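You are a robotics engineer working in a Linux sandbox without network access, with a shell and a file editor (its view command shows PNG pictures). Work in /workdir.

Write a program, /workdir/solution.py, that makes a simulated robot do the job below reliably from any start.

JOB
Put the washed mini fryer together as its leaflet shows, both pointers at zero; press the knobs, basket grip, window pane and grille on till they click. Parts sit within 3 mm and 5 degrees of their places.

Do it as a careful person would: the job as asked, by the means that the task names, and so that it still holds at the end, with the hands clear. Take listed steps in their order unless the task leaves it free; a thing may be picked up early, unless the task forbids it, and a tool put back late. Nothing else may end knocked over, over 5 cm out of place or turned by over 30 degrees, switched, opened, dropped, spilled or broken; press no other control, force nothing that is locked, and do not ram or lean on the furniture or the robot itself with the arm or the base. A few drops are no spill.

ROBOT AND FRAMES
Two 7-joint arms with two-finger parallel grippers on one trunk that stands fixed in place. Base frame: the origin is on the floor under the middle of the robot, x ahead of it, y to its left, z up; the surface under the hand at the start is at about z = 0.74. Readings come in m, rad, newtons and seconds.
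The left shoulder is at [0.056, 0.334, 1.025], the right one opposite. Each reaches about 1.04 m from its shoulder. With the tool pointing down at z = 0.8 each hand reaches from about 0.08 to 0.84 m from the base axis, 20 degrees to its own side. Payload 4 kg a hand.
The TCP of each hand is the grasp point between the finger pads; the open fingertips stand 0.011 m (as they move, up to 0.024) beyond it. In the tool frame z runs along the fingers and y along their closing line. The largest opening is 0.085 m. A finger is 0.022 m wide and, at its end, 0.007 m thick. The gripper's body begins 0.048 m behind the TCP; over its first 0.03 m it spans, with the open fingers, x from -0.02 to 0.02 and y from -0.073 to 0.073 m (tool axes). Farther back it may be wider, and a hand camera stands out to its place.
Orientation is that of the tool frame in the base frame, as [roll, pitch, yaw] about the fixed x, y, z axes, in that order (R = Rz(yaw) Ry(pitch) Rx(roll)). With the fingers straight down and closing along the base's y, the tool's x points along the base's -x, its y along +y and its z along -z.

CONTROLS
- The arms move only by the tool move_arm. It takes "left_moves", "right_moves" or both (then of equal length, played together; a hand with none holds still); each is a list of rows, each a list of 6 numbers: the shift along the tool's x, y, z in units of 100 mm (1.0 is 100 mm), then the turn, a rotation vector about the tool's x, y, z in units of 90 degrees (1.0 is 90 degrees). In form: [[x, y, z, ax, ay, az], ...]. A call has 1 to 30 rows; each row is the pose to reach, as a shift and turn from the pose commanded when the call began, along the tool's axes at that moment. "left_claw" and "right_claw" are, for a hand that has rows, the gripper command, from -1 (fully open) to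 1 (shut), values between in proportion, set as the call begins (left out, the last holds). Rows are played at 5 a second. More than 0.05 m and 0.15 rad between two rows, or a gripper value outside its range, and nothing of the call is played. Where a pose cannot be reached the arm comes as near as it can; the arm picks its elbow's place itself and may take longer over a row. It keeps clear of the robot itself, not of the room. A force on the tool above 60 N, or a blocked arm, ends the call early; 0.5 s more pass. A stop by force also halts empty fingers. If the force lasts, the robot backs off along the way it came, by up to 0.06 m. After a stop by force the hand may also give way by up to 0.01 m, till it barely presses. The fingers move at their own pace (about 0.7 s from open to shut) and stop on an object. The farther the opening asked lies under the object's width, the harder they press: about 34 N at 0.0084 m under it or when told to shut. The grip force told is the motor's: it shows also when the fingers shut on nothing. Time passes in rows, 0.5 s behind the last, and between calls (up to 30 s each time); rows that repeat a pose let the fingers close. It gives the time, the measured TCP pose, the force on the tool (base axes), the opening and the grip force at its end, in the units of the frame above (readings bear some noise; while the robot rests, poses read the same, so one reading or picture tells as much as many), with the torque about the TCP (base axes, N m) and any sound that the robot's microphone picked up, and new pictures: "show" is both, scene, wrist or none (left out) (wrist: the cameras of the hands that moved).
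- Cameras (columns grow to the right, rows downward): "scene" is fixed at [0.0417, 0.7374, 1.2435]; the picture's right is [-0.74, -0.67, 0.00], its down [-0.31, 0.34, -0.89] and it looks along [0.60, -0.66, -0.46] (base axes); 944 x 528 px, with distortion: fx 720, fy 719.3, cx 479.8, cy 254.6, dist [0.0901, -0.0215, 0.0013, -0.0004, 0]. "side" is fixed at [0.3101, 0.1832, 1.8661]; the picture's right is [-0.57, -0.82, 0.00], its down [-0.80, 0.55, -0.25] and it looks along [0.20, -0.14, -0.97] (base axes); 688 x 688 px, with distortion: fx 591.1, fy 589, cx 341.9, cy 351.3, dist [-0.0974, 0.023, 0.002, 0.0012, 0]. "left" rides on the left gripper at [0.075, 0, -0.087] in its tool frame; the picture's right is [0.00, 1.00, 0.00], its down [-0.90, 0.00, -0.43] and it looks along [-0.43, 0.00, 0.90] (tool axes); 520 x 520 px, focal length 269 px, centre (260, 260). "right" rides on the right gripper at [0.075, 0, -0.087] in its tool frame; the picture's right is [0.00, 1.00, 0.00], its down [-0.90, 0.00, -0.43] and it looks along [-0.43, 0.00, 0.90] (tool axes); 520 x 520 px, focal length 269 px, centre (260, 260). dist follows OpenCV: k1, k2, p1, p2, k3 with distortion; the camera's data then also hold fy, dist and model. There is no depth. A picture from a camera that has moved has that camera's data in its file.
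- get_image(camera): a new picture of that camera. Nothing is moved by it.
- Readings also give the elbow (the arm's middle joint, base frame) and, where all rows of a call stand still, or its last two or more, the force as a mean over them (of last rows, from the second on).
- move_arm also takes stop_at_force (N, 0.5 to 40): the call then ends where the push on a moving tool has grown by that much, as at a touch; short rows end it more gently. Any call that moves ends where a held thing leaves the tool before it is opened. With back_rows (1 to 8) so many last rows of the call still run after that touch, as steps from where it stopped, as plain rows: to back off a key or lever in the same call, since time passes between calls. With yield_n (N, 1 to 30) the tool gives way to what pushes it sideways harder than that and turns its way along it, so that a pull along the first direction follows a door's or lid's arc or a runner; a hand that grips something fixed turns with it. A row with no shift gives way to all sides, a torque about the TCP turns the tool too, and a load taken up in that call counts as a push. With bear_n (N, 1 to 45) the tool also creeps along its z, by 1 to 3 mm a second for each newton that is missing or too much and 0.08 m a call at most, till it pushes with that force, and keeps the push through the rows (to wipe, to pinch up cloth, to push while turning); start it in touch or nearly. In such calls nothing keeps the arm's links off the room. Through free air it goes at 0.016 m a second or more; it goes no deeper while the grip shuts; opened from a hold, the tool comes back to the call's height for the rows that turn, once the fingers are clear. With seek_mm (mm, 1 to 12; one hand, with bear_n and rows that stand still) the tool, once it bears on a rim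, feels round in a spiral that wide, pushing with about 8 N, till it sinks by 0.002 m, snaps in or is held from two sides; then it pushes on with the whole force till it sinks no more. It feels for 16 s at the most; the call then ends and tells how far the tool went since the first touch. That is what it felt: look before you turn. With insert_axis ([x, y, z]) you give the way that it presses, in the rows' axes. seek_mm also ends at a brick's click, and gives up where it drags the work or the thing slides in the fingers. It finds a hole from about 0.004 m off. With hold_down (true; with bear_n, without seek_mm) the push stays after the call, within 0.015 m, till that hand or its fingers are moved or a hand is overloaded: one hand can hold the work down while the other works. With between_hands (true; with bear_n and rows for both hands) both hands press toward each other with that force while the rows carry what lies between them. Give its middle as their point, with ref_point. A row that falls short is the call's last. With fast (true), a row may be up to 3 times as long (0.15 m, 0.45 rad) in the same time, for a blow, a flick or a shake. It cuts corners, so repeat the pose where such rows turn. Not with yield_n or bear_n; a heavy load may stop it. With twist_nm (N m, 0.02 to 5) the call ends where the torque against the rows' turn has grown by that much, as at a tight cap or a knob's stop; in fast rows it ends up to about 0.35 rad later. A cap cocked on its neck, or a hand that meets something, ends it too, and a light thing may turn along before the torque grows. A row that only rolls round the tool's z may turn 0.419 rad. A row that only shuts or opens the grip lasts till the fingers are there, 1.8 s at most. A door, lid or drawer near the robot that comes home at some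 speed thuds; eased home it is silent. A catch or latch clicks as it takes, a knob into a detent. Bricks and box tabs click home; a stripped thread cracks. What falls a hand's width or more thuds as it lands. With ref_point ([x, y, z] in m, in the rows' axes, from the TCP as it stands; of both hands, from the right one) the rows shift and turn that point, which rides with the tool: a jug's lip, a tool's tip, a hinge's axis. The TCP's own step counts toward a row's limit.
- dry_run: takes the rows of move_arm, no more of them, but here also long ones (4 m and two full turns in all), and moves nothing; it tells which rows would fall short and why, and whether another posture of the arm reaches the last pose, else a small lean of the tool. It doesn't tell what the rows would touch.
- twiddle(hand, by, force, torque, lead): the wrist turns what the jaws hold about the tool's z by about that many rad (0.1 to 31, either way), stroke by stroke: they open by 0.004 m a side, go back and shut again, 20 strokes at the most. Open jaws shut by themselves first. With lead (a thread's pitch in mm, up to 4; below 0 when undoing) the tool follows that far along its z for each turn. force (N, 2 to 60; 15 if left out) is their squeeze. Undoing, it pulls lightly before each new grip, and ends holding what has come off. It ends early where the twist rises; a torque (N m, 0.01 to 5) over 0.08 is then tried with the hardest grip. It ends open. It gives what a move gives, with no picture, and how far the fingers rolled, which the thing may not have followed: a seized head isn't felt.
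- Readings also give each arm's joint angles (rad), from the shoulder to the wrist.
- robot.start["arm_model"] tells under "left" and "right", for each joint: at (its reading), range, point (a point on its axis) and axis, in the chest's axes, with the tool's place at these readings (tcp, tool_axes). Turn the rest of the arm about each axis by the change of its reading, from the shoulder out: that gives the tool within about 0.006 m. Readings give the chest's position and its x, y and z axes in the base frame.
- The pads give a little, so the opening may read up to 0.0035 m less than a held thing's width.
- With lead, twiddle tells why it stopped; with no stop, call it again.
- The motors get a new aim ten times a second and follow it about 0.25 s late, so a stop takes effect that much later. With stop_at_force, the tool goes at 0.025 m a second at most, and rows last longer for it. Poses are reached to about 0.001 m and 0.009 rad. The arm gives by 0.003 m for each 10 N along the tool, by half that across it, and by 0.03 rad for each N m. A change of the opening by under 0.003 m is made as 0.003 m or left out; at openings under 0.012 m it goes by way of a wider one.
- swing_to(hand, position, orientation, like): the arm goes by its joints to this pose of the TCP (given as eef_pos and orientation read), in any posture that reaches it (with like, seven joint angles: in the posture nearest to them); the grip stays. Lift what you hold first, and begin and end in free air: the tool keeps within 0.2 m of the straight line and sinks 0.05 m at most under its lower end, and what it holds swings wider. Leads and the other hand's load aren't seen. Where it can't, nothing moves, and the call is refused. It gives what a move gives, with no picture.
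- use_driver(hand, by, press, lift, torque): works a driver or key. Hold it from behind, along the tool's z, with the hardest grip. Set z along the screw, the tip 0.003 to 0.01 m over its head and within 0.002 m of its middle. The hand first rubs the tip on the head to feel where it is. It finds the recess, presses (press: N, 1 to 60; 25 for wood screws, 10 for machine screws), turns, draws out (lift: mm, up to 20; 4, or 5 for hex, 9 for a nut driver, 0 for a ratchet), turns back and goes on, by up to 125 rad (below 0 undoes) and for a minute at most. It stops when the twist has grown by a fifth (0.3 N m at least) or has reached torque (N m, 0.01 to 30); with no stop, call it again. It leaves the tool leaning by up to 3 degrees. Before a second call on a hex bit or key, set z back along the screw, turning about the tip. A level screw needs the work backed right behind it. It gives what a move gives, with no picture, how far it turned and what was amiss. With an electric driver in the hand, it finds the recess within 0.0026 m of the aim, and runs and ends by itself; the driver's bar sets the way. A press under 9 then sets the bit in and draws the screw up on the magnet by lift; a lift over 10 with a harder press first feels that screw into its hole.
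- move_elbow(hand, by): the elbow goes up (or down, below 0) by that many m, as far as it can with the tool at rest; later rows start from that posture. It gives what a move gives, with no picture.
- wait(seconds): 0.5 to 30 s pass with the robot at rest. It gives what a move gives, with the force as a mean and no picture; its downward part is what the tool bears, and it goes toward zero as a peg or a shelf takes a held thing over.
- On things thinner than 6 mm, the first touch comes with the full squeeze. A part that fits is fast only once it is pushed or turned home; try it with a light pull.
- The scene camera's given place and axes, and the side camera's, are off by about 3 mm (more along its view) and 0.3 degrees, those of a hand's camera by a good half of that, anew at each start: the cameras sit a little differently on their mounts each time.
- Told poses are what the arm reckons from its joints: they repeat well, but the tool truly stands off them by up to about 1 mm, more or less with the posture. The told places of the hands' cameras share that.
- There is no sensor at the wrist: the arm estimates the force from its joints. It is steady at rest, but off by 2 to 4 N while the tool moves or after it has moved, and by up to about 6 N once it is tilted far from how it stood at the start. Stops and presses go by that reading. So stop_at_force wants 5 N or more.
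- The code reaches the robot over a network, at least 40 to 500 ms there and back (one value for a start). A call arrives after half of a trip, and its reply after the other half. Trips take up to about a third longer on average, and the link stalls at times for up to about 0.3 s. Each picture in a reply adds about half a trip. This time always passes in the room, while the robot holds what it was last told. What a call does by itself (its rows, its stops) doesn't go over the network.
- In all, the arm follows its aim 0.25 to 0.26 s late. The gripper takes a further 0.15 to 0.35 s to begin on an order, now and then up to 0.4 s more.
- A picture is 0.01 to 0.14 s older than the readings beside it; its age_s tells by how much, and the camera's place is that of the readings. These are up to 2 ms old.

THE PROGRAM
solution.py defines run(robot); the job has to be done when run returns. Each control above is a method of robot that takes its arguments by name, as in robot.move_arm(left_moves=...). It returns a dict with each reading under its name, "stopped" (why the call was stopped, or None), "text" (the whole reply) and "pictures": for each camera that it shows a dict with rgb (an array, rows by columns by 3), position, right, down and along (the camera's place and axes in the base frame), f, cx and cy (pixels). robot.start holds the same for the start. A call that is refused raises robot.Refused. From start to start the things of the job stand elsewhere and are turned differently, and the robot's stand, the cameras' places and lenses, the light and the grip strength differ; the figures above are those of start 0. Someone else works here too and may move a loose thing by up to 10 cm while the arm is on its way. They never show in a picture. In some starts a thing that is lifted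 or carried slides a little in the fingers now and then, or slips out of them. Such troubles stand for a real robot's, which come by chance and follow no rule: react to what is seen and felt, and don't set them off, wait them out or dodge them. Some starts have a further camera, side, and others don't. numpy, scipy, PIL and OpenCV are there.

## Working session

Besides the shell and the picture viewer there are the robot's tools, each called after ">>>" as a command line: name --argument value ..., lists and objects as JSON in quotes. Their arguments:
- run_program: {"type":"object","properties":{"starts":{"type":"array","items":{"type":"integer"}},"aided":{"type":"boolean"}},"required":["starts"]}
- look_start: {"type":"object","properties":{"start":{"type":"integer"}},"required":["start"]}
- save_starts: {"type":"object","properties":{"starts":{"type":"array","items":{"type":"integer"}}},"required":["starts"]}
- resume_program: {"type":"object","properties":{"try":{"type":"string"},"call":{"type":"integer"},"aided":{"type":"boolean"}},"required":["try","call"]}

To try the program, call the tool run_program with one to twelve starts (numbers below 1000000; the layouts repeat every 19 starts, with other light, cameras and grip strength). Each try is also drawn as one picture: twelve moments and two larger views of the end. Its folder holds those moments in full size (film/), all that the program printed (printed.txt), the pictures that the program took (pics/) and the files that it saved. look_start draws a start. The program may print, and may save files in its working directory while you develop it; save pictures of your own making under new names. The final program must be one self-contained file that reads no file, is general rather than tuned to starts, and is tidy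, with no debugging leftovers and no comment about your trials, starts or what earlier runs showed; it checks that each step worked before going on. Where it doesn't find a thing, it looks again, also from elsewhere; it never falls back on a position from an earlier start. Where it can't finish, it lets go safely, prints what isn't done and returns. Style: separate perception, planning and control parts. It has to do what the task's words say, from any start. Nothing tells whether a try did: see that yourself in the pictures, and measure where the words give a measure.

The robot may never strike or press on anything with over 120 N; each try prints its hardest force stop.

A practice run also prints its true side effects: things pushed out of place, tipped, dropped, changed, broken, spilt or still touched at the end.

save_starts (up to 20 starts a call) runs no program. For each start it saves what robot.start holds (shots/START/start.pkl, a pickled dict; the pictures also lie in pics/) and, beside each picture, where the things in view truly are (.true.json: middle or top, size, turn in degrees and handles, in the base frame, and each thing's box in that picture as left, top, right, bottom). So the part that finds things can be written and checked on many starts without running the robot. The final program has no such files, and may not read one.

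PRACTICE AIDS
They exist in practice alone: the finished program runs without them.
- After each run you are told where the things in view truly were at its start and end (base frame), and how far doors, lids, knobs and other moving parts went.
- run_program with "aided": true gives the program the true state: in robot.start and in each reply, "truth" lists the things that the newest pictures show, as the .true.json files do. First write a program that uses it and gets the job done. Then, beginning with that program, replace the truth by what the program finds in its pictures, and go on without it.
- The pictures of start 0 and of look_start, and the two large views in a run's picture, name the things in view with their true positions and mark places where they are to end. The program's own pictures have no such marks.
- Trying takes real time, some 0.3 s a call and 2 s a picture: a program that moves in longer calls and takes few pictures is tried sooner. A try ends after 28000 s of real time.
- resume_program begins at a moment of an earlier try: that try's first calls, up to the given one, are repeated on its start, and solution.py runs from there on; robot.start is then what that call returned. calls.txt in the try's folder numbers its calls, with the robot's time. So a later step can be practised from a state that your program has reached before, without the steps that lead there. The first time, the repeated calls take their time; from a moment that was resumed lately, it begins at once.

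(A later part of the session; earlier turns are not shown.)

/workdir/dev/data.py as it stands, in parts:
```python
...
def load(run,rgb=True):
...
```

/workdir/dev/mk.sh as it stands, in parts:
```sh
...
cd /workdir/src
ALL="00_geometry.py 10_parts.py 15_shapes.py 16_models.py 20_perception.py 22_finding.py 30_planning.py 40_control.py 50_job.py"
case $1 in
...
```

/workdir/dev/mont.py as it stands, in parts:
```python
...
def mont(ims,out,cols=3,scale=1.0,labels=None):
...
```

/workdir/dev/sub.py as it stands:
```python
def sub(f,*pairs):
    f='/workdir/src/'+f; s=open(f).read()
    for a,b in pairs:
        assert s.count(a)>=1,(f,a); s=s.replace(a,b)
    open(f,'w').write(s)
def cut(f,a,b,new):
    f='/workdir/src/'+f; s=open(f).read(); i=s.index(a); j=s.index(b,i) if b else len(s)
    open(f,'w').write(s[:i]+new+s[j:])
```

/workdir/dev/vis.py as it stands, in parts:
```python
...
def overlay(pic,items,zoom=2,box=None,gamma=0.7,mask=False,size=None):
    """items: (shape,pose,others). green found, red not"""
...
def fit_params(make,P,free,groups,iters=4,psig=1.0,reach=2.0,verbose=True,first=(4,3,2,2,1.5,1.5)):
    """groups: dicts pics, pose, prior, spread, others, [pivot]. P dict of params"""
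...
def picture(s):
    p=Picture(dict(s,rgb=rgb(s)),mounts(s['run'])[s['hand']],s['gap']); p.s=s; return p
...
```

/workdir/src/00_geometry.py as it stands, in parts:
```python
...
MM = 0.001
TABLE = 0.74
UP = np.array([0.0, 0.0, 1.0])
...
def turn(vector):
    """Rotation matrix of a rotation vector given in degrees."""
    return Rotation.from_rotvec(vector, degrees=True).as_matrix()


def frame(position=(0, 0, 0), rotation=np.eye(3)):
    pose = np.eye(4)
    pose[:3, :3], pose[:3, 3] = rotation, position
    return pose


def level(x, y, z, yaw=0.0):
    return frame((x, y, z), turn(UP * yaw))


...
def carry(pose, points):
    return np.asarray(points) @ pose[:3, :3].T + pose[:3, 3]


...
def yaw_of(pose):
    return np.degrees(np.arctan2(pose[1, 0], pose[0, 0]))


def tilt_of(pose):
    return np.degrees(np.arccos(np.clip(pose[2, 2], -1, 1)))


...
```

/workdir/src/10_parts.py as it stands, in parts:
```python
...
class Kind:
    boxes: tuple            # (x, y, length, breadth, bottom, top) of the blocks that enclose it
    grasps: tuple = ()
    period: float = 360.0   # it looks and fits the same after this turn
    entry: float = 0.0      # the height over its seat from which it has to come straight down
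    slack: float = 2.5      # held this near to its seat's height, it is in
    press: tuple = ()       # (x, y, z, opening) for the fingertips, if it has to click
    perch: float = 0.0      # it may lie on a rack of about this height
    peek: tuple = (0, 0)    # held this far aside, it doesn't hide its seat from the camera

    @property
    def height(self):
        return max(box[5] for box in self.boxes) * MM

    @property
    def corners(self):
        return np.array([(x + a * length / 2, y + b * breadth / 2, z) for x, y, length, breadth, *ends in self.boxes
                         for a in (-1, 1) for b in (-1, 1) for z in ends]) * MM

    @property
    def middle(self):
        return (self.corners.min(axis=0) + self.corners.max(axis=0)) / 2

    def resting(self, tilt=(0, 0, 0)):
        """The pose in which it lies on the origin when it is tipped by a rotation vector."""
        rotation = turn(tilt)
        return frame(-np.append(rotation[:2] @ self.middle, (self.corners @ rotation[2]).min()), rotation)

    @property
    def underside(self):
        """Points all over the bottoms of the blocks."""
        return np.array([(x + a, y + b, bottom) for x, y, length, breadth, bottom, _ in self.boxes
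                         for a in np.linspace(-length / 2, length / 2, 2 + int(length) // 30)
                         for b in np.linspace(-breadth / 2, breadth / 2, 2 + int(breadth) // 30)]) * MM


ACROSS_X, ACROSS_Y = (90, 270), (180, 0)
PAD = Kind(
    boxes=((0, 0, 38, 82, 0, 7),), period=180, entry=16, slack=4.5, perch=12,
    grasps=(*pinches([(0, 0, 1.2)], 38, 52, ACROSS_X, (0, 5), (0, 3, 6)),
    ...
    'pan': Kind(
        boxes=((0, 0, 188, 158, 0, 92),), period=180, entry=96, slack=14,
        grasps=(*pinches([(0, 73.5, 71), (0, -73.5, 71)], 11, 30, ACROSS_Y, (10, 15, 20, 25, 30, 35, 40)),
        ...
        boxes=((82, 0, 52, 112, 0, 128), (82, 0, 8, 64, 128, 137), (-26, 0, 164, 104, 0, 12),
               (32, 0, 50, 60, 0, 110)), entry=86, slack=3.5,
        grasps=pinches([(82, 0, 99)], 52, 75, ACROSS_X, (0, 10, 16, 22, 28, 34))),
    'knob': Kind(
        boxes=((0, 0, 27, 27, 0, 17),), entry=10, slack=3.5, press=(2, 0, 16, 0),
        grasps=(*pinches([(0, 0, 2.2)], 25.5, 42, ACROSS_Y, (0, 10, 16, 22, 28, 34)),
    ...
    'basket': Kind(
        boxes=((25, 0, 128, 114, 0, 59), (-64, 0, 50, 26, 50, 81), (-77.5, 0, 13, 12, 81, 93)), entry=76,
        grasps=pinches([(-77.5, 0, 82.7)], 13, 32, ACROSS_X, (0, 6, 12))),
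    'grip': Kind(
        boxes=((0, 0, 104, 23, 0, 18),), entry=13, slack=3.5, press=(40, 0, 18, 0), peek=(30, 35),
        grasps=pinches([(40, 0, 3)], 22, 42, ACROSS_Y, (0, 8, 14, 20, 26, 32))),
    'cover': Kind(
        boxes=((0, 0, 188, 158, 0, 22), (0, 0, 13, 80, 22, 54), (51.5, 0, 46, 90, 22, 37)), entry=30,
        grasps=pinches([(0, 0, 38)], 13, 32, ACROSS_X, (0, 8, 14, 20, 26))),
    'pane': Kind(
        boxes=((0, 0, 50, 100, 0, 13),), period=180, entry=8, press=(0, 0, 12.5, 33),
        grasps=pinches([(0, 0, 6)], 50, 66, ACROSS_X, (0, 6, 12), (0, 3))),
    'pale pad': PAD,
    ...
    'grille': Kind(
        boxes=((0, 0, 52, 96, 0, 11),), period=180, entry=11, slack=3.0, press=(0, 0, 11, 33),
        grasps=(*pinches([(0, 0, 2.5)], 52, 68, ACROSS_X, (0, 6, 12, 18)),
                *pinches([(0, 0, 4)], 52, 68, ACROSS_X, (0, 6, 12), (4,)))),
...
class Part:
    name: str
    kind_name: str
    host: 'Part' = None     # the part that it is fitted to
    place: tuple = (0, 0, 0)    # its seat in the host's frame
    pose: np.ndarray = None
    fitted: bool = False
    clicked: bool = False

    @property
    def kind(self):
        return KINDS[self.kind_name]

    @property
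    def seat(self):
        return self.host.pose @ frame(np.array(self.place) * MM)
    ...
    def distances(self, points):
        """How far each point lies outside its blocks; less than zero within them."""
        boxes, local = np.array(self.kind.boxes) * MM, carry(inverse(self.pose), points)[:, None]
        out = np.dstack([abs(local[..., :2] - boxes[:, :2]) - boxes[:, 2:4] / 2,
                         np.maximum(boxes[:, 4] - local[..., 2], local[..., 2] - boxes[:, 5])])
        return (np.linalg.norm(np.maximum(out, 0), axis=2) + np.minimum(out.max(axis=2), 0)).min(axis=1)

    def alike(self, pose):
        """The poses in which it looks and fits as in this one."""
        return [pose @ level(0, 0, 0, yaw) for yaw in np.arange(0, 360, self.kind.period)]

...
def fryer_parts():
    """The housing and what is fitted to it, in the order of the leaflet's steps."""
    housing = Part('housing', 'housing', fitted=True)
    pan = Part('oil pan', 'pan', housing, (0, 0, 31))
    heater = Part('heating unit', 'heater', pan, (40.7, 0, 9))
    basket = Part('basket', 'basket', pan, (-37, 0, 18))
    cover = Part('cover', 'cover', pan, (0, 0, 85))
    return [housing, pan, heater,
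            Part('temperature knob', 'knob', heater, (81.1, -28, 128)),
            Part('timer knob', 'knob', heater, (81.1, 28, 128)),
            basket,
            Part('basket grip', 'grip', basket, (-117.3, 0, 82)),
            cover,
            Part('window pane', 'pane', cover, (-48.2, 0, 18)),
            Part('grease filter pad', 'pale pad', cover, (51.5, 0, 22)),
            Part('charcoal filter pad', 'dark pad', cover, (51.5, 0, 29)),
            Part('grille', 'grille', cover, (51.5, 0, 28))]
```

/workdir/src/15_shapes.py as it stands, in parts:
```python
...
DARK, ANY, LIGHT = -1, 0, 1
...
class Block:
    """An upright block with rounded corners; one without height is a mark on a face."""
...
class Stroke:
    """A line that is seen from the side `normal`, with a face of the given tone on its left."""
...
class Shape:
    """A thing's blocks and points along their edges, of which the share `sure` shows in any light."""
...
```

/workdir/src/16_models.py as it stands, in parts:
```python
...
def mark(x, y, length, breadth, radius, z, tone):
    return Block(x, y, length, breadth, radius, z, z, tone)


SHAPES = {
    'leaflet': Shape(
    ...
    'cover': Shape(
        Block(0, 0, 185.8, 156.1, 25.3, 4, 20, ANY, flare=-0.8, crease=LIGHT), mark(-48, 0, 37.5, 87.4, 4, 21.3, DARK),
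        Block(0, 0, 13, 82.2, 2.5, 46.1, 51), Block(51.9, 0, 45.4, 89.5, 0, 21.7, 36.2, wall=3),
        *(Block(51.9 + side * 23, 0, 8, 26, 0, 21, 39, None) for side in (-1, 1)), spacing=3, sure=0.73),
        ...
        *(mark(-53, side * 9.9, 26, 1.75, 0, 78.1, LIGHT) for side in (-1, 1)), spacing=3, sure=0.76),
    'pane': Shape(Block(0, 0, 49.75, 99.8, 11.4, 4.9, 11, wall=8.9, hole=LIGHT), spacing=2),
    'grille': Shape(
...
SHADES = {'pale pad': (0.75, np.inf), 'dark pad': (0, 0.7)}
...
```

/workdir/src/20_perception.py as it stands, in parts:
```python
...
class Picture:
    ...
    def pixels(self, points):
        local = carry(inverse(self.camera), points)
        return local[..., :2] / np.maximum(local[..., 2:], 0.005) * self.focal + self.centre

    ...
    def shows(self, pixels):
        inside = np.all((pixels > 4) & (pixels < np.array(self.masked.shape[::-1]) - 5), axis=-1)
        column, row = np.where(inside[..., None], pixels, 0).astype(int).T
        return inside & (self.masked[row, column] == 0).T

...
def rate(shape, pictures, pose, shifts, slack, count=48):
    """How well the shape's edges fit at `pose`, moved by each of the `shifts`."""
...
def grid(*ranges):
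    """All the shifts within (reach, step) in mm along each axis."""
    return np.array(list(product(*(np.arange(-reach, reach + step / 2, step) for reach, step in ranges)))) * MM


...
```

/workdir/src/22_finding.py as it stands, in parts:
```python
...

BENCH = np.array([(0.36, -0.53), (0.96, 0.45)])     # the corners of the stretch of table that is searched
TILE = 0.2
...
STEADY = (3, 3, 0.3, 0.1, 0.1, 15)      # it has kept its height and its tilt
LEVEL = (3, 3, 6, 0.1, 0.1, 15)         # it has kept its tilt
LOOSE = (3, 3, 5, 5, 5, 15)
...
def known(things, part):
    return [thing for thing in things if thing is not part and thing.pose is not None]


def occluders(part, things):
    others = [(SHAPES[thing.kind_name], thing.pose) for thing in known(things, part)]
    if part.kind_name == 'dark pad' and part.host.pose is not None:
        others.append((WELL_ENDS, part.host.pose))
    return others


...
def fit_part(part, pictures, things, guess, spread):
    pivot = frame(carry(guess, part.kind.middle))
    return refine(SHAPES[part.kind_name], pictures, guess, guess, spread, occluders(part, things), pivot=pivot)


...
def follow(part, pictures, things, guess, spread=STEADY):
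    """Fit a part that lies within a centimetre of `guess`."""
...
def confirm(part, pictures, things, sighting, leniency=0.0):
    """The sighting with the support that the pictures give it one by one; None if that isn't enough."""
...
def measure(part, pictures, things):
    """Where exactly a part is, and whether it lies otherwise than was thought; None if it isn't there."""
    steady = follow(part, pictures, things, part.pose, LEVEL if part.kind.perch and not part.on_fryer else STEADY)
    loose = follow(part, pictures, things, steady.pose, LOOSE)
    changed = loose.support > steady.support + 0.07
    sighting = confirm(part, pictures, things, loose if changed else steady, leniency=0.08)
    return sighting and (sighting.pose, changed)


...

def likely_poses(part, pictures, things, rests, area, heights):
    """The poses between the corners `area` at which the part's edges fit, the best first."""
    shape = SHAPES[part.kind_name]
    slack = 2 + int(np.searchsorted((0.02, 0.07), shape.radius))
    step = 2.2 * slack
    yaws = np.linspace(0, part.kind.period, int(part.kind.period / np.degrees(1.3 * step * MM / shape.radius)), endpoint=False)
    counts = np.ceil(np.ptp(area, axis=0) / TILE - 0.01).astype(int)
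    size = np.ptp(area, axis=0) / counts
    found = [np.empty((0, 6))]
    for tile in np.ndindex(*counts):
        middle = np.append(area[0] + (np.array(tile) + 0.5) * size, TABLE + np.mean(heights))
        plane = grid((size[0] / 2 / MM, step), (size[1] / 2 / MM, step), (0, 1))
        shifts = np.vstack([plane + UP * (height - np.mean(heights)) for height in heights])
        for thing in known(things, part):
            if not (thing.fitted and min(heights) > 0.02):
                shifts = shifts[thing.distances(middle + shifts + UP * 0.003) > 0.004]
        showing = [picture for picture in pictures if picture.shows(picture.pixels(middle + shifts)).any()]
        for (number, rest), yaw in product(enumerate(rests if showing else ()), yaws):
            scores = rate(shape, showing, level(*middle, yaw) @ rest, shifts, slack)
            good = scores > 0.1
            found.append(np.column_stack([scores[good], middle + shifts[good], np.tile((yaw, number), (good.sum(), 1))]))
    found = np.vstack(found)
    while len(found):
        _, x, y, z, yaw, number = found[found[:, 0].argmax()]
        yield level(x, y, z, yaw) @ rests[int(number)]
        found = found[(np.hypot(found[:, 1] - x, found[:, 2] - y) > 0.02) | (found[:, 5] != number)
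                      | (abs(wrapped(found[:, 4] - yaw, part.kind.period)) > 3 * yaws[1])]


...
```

```bash
cd /workdir; cp -r src src_v2; rm -f src/20_stub.py; cat > dev/ed1.py <<'E'
from sub import *
sub('00_geometry.py',
("def frame(position", '''def unit(vector):
    return vector / np.linalg.norm(vector)


def frame(position'''))
sub('10_parts.py',
("""    peek: tuple = (0, 0)    # held this far aside, it doesn't hide its seat from the camera
""","""    peek: tuple = (0, 0)    # held this far aside, it doesn't hide its seat from the camera
    jaws: tuple = ()        # (place, direction, width) of the lines along which it can be pinched however it lies
    sag: float = 0.0        # held in one hand, its far side hangs this much lower
    two_faced: bool = False     # it is the same upside down
"""),
("""ACROSS_X, ACROSS_Y = (90, 270), (180, 0)
""","""ACROSS_X, ACROSS_Y = (90, 270), (180, 0)
X, Y, Z = (1, 0, 0), (0, 1, 0), (0, 0, 1)
"""),
("period=180, entry=16, slack=4.5, perch=12,","period=180, entry=16, slack=4.5, perch=12, two_faced=True,\n    jaws=tuple(((0, y, 3.5), X, 38) for y in (0, -28, 28)),"),
("period=180, entry=96, slack=14,","period=180, entry=96, slack=14, sag=85,\n        jaws=tuple(jaw for side in (-1, 1) for jaw in (((0, 73.5 * side, 79), Y, 11), ((88.5 * side, 0, 79), X, 11))),"),
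("entry=86, slack=3.5,","entry=86, slack=3.5,\n        jaws=(*(((82, y, 108), X, 52) for y in (0, -40, 40)), ((96, 0, 108), Z, 37)),"),
("boxes=((0, 0, 27, 27, 0, 17),), entry=10, slack=3.5, press=(2, 0, 16, 0),",
 "boxes=((0, 0, 27, 11, 0, 17), (0, 0, 11, 27, 0, 17)), entry=10, slack=3.5, press=(2, 0, 16, 0),\n        jaws=tuple(((0, 0, 8), turn(UP * angle)[0], 26) for angle in range(0, 180, 15)),"),
("(-77.5, 0, 13, 12, 81, 93)), entry=76,","(-77.5, 0, 13, 12, 81, 93)), entry=76,\n        jaws=(((-77.5, 0, 88), X, 13), ((-77.7, 0, 76), Y, 27), ((25, -55, 50), Y, 3), ((25, 55, 50), Y, 3), ((86, 0, 50), X, 3)),"),
("press=(40, 0, 18, 0), peek=(30, 35),","press=(40, 0, 18, 0), peek=(30, 35),\n        jaws=(((40, 0, 9), Y, 22), ((40, 0, 9), Z, 17), ((-15, 0, 10), Y, 20)),"),
("(51.5, 0, 46, 90, 22, 37)), entry=30,","(51.5, 0, 46, 90, 22, 37)), entry=30,\n        jaws=(((0, 0, 45), X, 13),),"),
("press=(0, 0, 12.5, 33),","press=(0, 0, 12.5, 33),\n        jaws=tuple(((0, y, 8.5), X, 50) for y in (0, -28, 28)),"),
("press=(0, 0, 11, 33),","press=(0, 0, 11, 33),\n        jaws=tuple(((0, y, 5.5), X, 52) for y in (0, -30, 30)),"),
("""    pose: np.ndarray = None
    fitted""","""    pose: np.ndarray = None
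    last: np.ndarray = None     # where it was before its pose got lost
    fitted"""),
("""    @property
    def on_fryer(self):
        return self.pose[2, 3] > TABLE + 0.025
""","""    @property
    def middle(self):
        return carry(self.pose, self.kind.middle)

    @property
    def corners(self):
        return carry(self.pose, self.kind.corners)

    @property
    def on_fryer(self):
        return self.corners[:, 2].min() > TABLE + 0.025

    @property
    def upset(self):
        return tilt_of(self.pose) > 10

    def lose(self):
        if self.pose is not None:
            self.last, self.pose = self.middle, None
"""),
("(40.7, 0, 9)","(41.6, 0, 9)"),("(-37, 0, 18)","(-34, 0, 18)"),("(81.1, -28","(82.1, -28"),("(81.1, 28","(82.1, 28"))
sub('16_models.py',
("""SHAPES = {""",'''def mark_below(*measures):
    block = mark(*measures)
    ring = block.ring(block.top)[::-1] / MM
    return Stroke((*ring, ring[0]), (0, 0, -1), block.tone)


SHAPES = {'''),
("wall=8.9, hole=LIGHT), spacing=2),","wall=8.9, hole=LIGHT), Block(0, 0, 37, 87, 4, 0, 5, None, wall=1.5),\n                  mark_below(0, 0, 32, 82, 1, 9, LIGHT), spacing=2),"),
("crease=LIGHT),\n        *(mark(7.74","crease=LIGHT), mark_below(0, 0, 47, 92, 1, 0, DARK),\n        *(mark(7.74"))
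sub('22_finding.py',
("BENCH = np.array([(0.36, -0.53), (0.96, 0.45)])","BENCH = np.array([(0.22, -0.53), (0.98, 0.46)])"),
("""    steady = follow(part, pictures, things, part.pose, LEVEL if part.kind.perch and not part.on_fryer else STEADY)
    loose = follow(part, pictures, things, steady.pose, LOOSE)
    changed = loose.support > steady.support + 0.07
    sighting = confirm(part, pictures, things, loose if changed else steady, leniency=0.08)
""","""    steady = follow(part, pictures, things, part.pose, LEVEL if part.kind.perch and not part.on_fryer else STEADY)
    loose = follow(part, pictures, things, steady.pose, LOOSE)
    changed = loose.support > steady.support + 0.07
    sighting = confirm(part, pictures, things, loose if changed else steady, leniency=0.08 * part.on_fryer)
"""))
cut('22_finding.py',"def likely_poses",None,'''def rests_of(kind, step, most=180):
    """The poses in which a kind of part lies on the origin, tipped to all sides in steps of so many degrees."""
    rests = []
    for tilt in range(0, min(most, 90 if kind.two_faced else 180) + 1, step):
        sides = max(round(360 * np.sin(np.radians(tilt)) / step), 1)
        rests += [kind.resting(turn(UP * 360 * side / sides)[1] * tilt) for side in range(sides)]
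    return rests


def likely_poses(part, pictures, things, rests, area, heights):
    """The poses between the corners `area` at which the part's edges fit, the best first."""
    shape = SHAPES[part.kind_name]
    step = 2.2 * (2 + int(np.searchsorted((0.02, 0.07), shape.radius)))
    yaws = np.linspace(0, part.kind.period, int(part.kind.period / np.degrees(1.3 * step * MM / shape.radius)), endpoint=False)
    counts = np.ceil(np.ptp(area, axis=0) / TILE - 0.01).astype(int)
    size = np.ptp(area, axis=0) / counts
    scores, poses = [], []
    for tile in np.ndindex(*counts):
        middle = np.append(area[0] + (np.array(tile) + 0.5) * size, TABLE + np.mean(heights))
        plane = grid((size[0] / 2 / MM, step), (size[1] / 2 / MM, step), (0, 1))
        for thing in known(things, part):
            if min(heights) < 0.02 or thing.kind is part.kind and thing.kind_name not in SHADES:
                plane = plane[thing.distances((middle + plane) * (1, 1, 0) + UP * (thing.corners[:, 2].min() + 0.003)) > 0.004]
        shifts = np.vstack([plane + UP * (height - np.mean(heights)) for height in heights])
        showing = [picture for picture in pictures if picture.shows(picture.pixels(middle + shifts)).any()]
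        if not showing:
            continue
        slack = max(round(0.17 * step / min(np.linalg.norm(picture.eye - middle) for picture in showing)), round(step / 2.2))
        for rest, yaw in product(rests, yaws):
            pose = level(*middle, yaw) @ rest
            fits = rate(shape, showing, pose, shifts, slack)
            for _ in range(3):
                best = fits.argmax()
                if fits[best] > 0.1:
                    scores.append(fits[best])
                    poses.append(frame(shifts[best]) @ pose)
                    fits[np.sum((shifts - shifts[best]) ** 2, axis=1) < 0.02 ** 2] = 0
    scores, poses = np.array(scores), np.reshape(poses, (-1, 4, 4))
    middles = poses[:, :3, :3] @ part.kind.middle + poses[:, :3, 3]
    while np.any(scores > 0):
        best = scores.argmax()
        yield poses[best]
        near = np.linalg.norm(middles - middles[best], axis=1) < 0.02
        scores[near] *= 0.97
        for twin in part.alike(poses[best]):
            cosines = (np.einsum('ij,nij->n', twin[:3, :3], poses[:, :3, :3]) - 1) / 2
            scores[near & (cosines > np.cos(np.radians(max(1.5 * yaws[1], 20))))] = 0


def search(part, pictures, things, area, rests, heights, leniency=0.0):
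    """The sightings of a part between the corners `area`, the best first."""
    spread = LOOSE if len(rests) > 1 else LEVEL if len(heights) > 1 else STEADY
    found = []
    for _, pose in zip(range(16), likely_poses(part, pictures, things, rests, area, heights)):
        sighting = follow(part, pictures, things, pose, spread)
        if len(rests) > 1:
            sighting = fit_part(part, pictures, things, sighting.pose, spread)
        sighting = confirm(part, pictures, things, sighting, leniency) if sighting.support > 0.35 else None
        if sighting and sighting.seen > 0.6:
            found.append(sighting)
    return sorted(found, key=lambda sighting: -sighting.support)


def on_table(part):
    """The heights at which a part may lie off the fryer."""
    return sorted({0.0, part.kind.perch * MM})


def around(point, reach):
    """The corners of the stretch of table round a point."""
    return np.clip(point[:2] + np.array([[-reach], [reach]]), *BENCH)


def guess_poses(part, pictures, things, area):
    """Sightings of a part that may have fallen onto the table or the fryer: the plain ones first, then the doubtful."""
    fryer = [thing for thing in things if thing.fitted and thing.pose is not None]
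    places = [(area, on_table(part))]
    if fryer:
        corners = np.vstack([thing.corners for thing in fryer])
        lowest = 0.03 if part.kind.height > 0.05 else 0.11
        places.append((np.array([corners[:, :2].min(axis=0), corners[:, :2].max(axis=0)]), np.arange(lowest, 0.175, 0.008)))
    doubtful = []
    for rests in ([part.kind.resting()], rests_of(part.kind, 90), rests_of(part.kind, 20)):
        for place, heights in places:
            for sighting in search(part, pictures, things, place, rests, heights, 0.2):
                if sighting.support > SHAPES[part.kind_name].sure:
                    yield sighting
                else:
                    doubtful.append(sighting)
    yield from sorted(doubtful, key=lambda sighting: -sighting.support)


def how_it_lies(part, pictures, things):
    """The best sighting of a part, tipped in any way, near its present pose; None if there is none."""
    low = part.corners[:, 2].min() - TABLE
    heights = low + np.array([-0.012, -0.006, 0, 0.006, 0.012]) if part.on_fryer else on_table(part)
    area = around(part.middle, 0.025)
    upright, tipped = (search(part, pictures, things, area, rests, heights, 0.05)
                       for rests in ([part.kind.resting()], rests_of(part.kind, 15)))
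    if upright and not (tipped and tipped[0].support > upright[0].support + 0.04):
        return upright[0]
    return tipped[0] if tipped else None
''')
E
cd dev; python3 ed1.py; cat > s3.py <<'E'
from vis import *
def things_of(s):
    T=fryer_parts()+[Part('leaflet','leaflet')]
    for t in T: t.pose,t.fitted=s['poses'][t.name]
    return T
def P3(M): return 'None' if M is None else '(%.4f %.4f %.4f y%.1f t%.1f)'%(*M[:3,3],yaw_of(M),tilt_of(M))
if __name__=='__main__':
  for run,ns,name,guess in (('016_start42',(173,175),'window pane',None),('019_start20',(48,50),'grille',level(.38,.079,.74)),('016_start47',(48,50),'oil pan',None)):
    S=[s for s in load(run) if s['n'] in ns]; pics=[picture(s) for s in S]; T=things_of(S[0]); p=[t for t in T if t.name==name][0]
    if guess is not None: p.pose=guess
    t=time.time(); area=around(p.middle,0.025)
    for rests in ([p.kind.resting()], rests_of(p.kind,15)):
        r=search(p,pics,T,area,rests,[0.0],0.3); print(name,len(rests),'%.1fs'%(time.time()-t),[(round(x.support,2),P3(x.pose)) for x in r[:3]])
    mont([overlay(q,[(SHAPES[p.kind_name],r[0].pose,occluders(p,T))],size=500) for q in pics],f'/workdir/v/{p.kind_name}.png',2)
  mont([cv2.imread(f'/workdir/v/{k}.png')[:,:,::-1] for k in('pane','grille','pan')],'/workdir/v/m.png',1,0.9)
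E
python3 s3.py
```

```text
window pane 1 2.5s [(np.float64(0.7), '(0.5290 -0.2296 0.7380 y21.6 t0.0)'), (np.float64(0.52), '(0.5322 -0.2375 0.7388 y21.6 t0.0)')]
window pane 184 9.3s [(np.float64(0.9), '(0.5289 -0.2298 0.7535 y-158.5 t178.9)'), (np.float64(0.9), '(0.5291 -0.2297 0.7535 y-158.5 t179.8)'), (np.float64(0.76), '(0.5308 -0.2288 0.7557 y-158.4 t168.1)')]
grille 1 1.6s []
grille 184 8.1s [(np.float64(0.82), '(0.3790 0.0808 0.7546 y-118.2 t174.3)'), (np.float64(0.79), '(0.3797 0.0805 0.7529 y-117.9 t178.2)'), (np.float64(0.79), '(0.3788 0.0809 0.7538 y-118.5 t173.1)')]
oil pan 1 2.4s [(np.float64(0.47), '(0.4934 0.1221 0.7414 y173.4 t0.1)')]
oil pan 184 11.2s [(np.float64(0.91), '(0.4926 0.1155 0.7451 y173.2 t4.6)'), (np.float64(0.76), '(0.4968 0.1144 0.7474 y173.2 t6.3)'), (np.float64(0.57), '(0.4958 0.1288 0.8284 y-6.1 t172.9)')]
```

View /workdir/v/m.png

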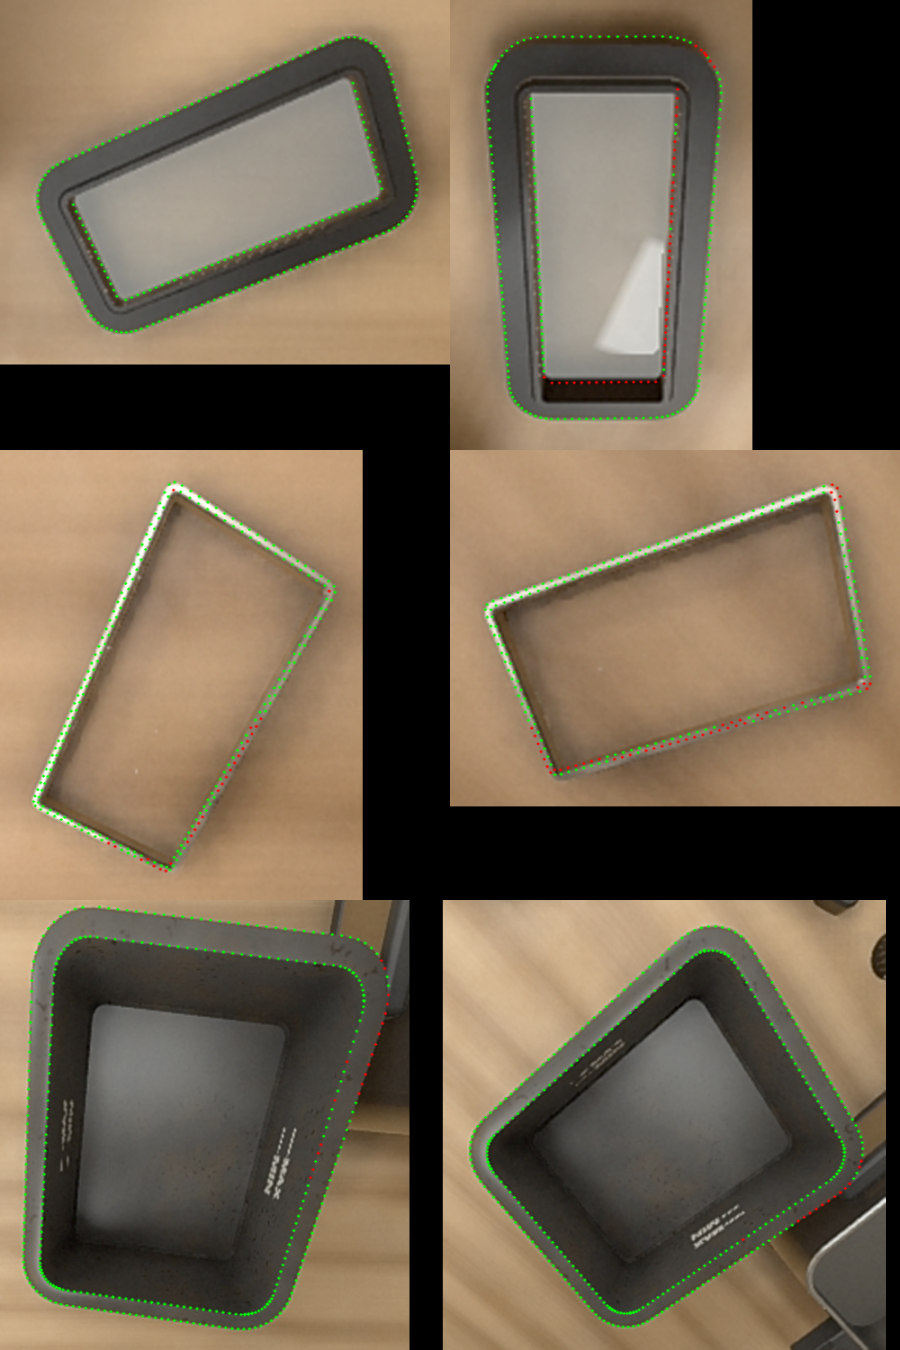

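```bash
cd /workdir/dev; cat > s4.py <<'E'
from s3 import *
S=[s for s in load('016_start42') if s['n'] in (173,175,179,180,182,186)]; pics=[picture(s) for s in S]; print([s['n'] for s in S])
P0=level(.529,-.2297,.7535,21.5)@frame(rotation=turn((0,180,0)))
mk=lambda P: Shape(Block(0,0,49.75,99.8,11.4,4.9,11,wall=8.9,hole=LIGHT),Block(0,0,37,87,4,0,5,None,wall=1.5),mark_below(0,0,P['a'],P['b'],1,P['z'],LIGHT),spacing=2)
g=[dict(pics=pics[:2],pose=P0,prior=P0,spread=(3,3,2,.3,.3,5))]
fit_params(mk,dict(a=31.2,b=81.2,z=9),['a','b','z'],g,psig=2); print(P3(g[0]['pose']))
S=[s for s in load('019_start20') if s['n'] in (46,48,50,52)]; pics=[picture(s) for s in S]
P0=level(.3797,.0805,.751,-118)@frame(rotation=turn((0,180,0)))
mk=lambda P: Shape(mark_below(0,0,P['c'],P['d'],3,0,LIGHT),mark_below(0,0,P['a'],P['b'],1,0,DARK),spacing=2.5)
g=[dict(pics=pics,pose=P0,prior=P0,spread=(3,3,.5,.3,.3,5))]
fit_params(mk,dict(a=48.3,b=92.3,c=52.2,d=96.2),list('abcd'),g,psig=2); print(P3(g[0]['pose']))
E
python3 s4.py
```

```text
[173, 175, 180, 182]
0 support 0.911 min 0.91 maxstep 1.20
3 support 0.940 min 0.94 maxstep 0.01
{'a': 31.69, 'b': 81.37, 'z': 10.47}
drift mean [-0.23  0.05 -0.55  0.08 -0.09 -0.11] sd [0. 0. 0. 0. 0. 0.]
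(0.5292 -0.2296 0.7540 y-158.4 t179.9)
0 support 0.834 min 0.83 maxstep 1.17
3 support 0.879 min 0.88 maxstep 0.01
{'a': 47.95, 'b': 92.12, 'c': 51.35, 'd': 95.18}
drift mean [-0.5   0.1  -0.98 -0.16  0.05 -0.  ] sd [0. 0. 0. 0. 0. 0.]
(0.3796 0.0800 0.7520 y62.0 t179.8)
```

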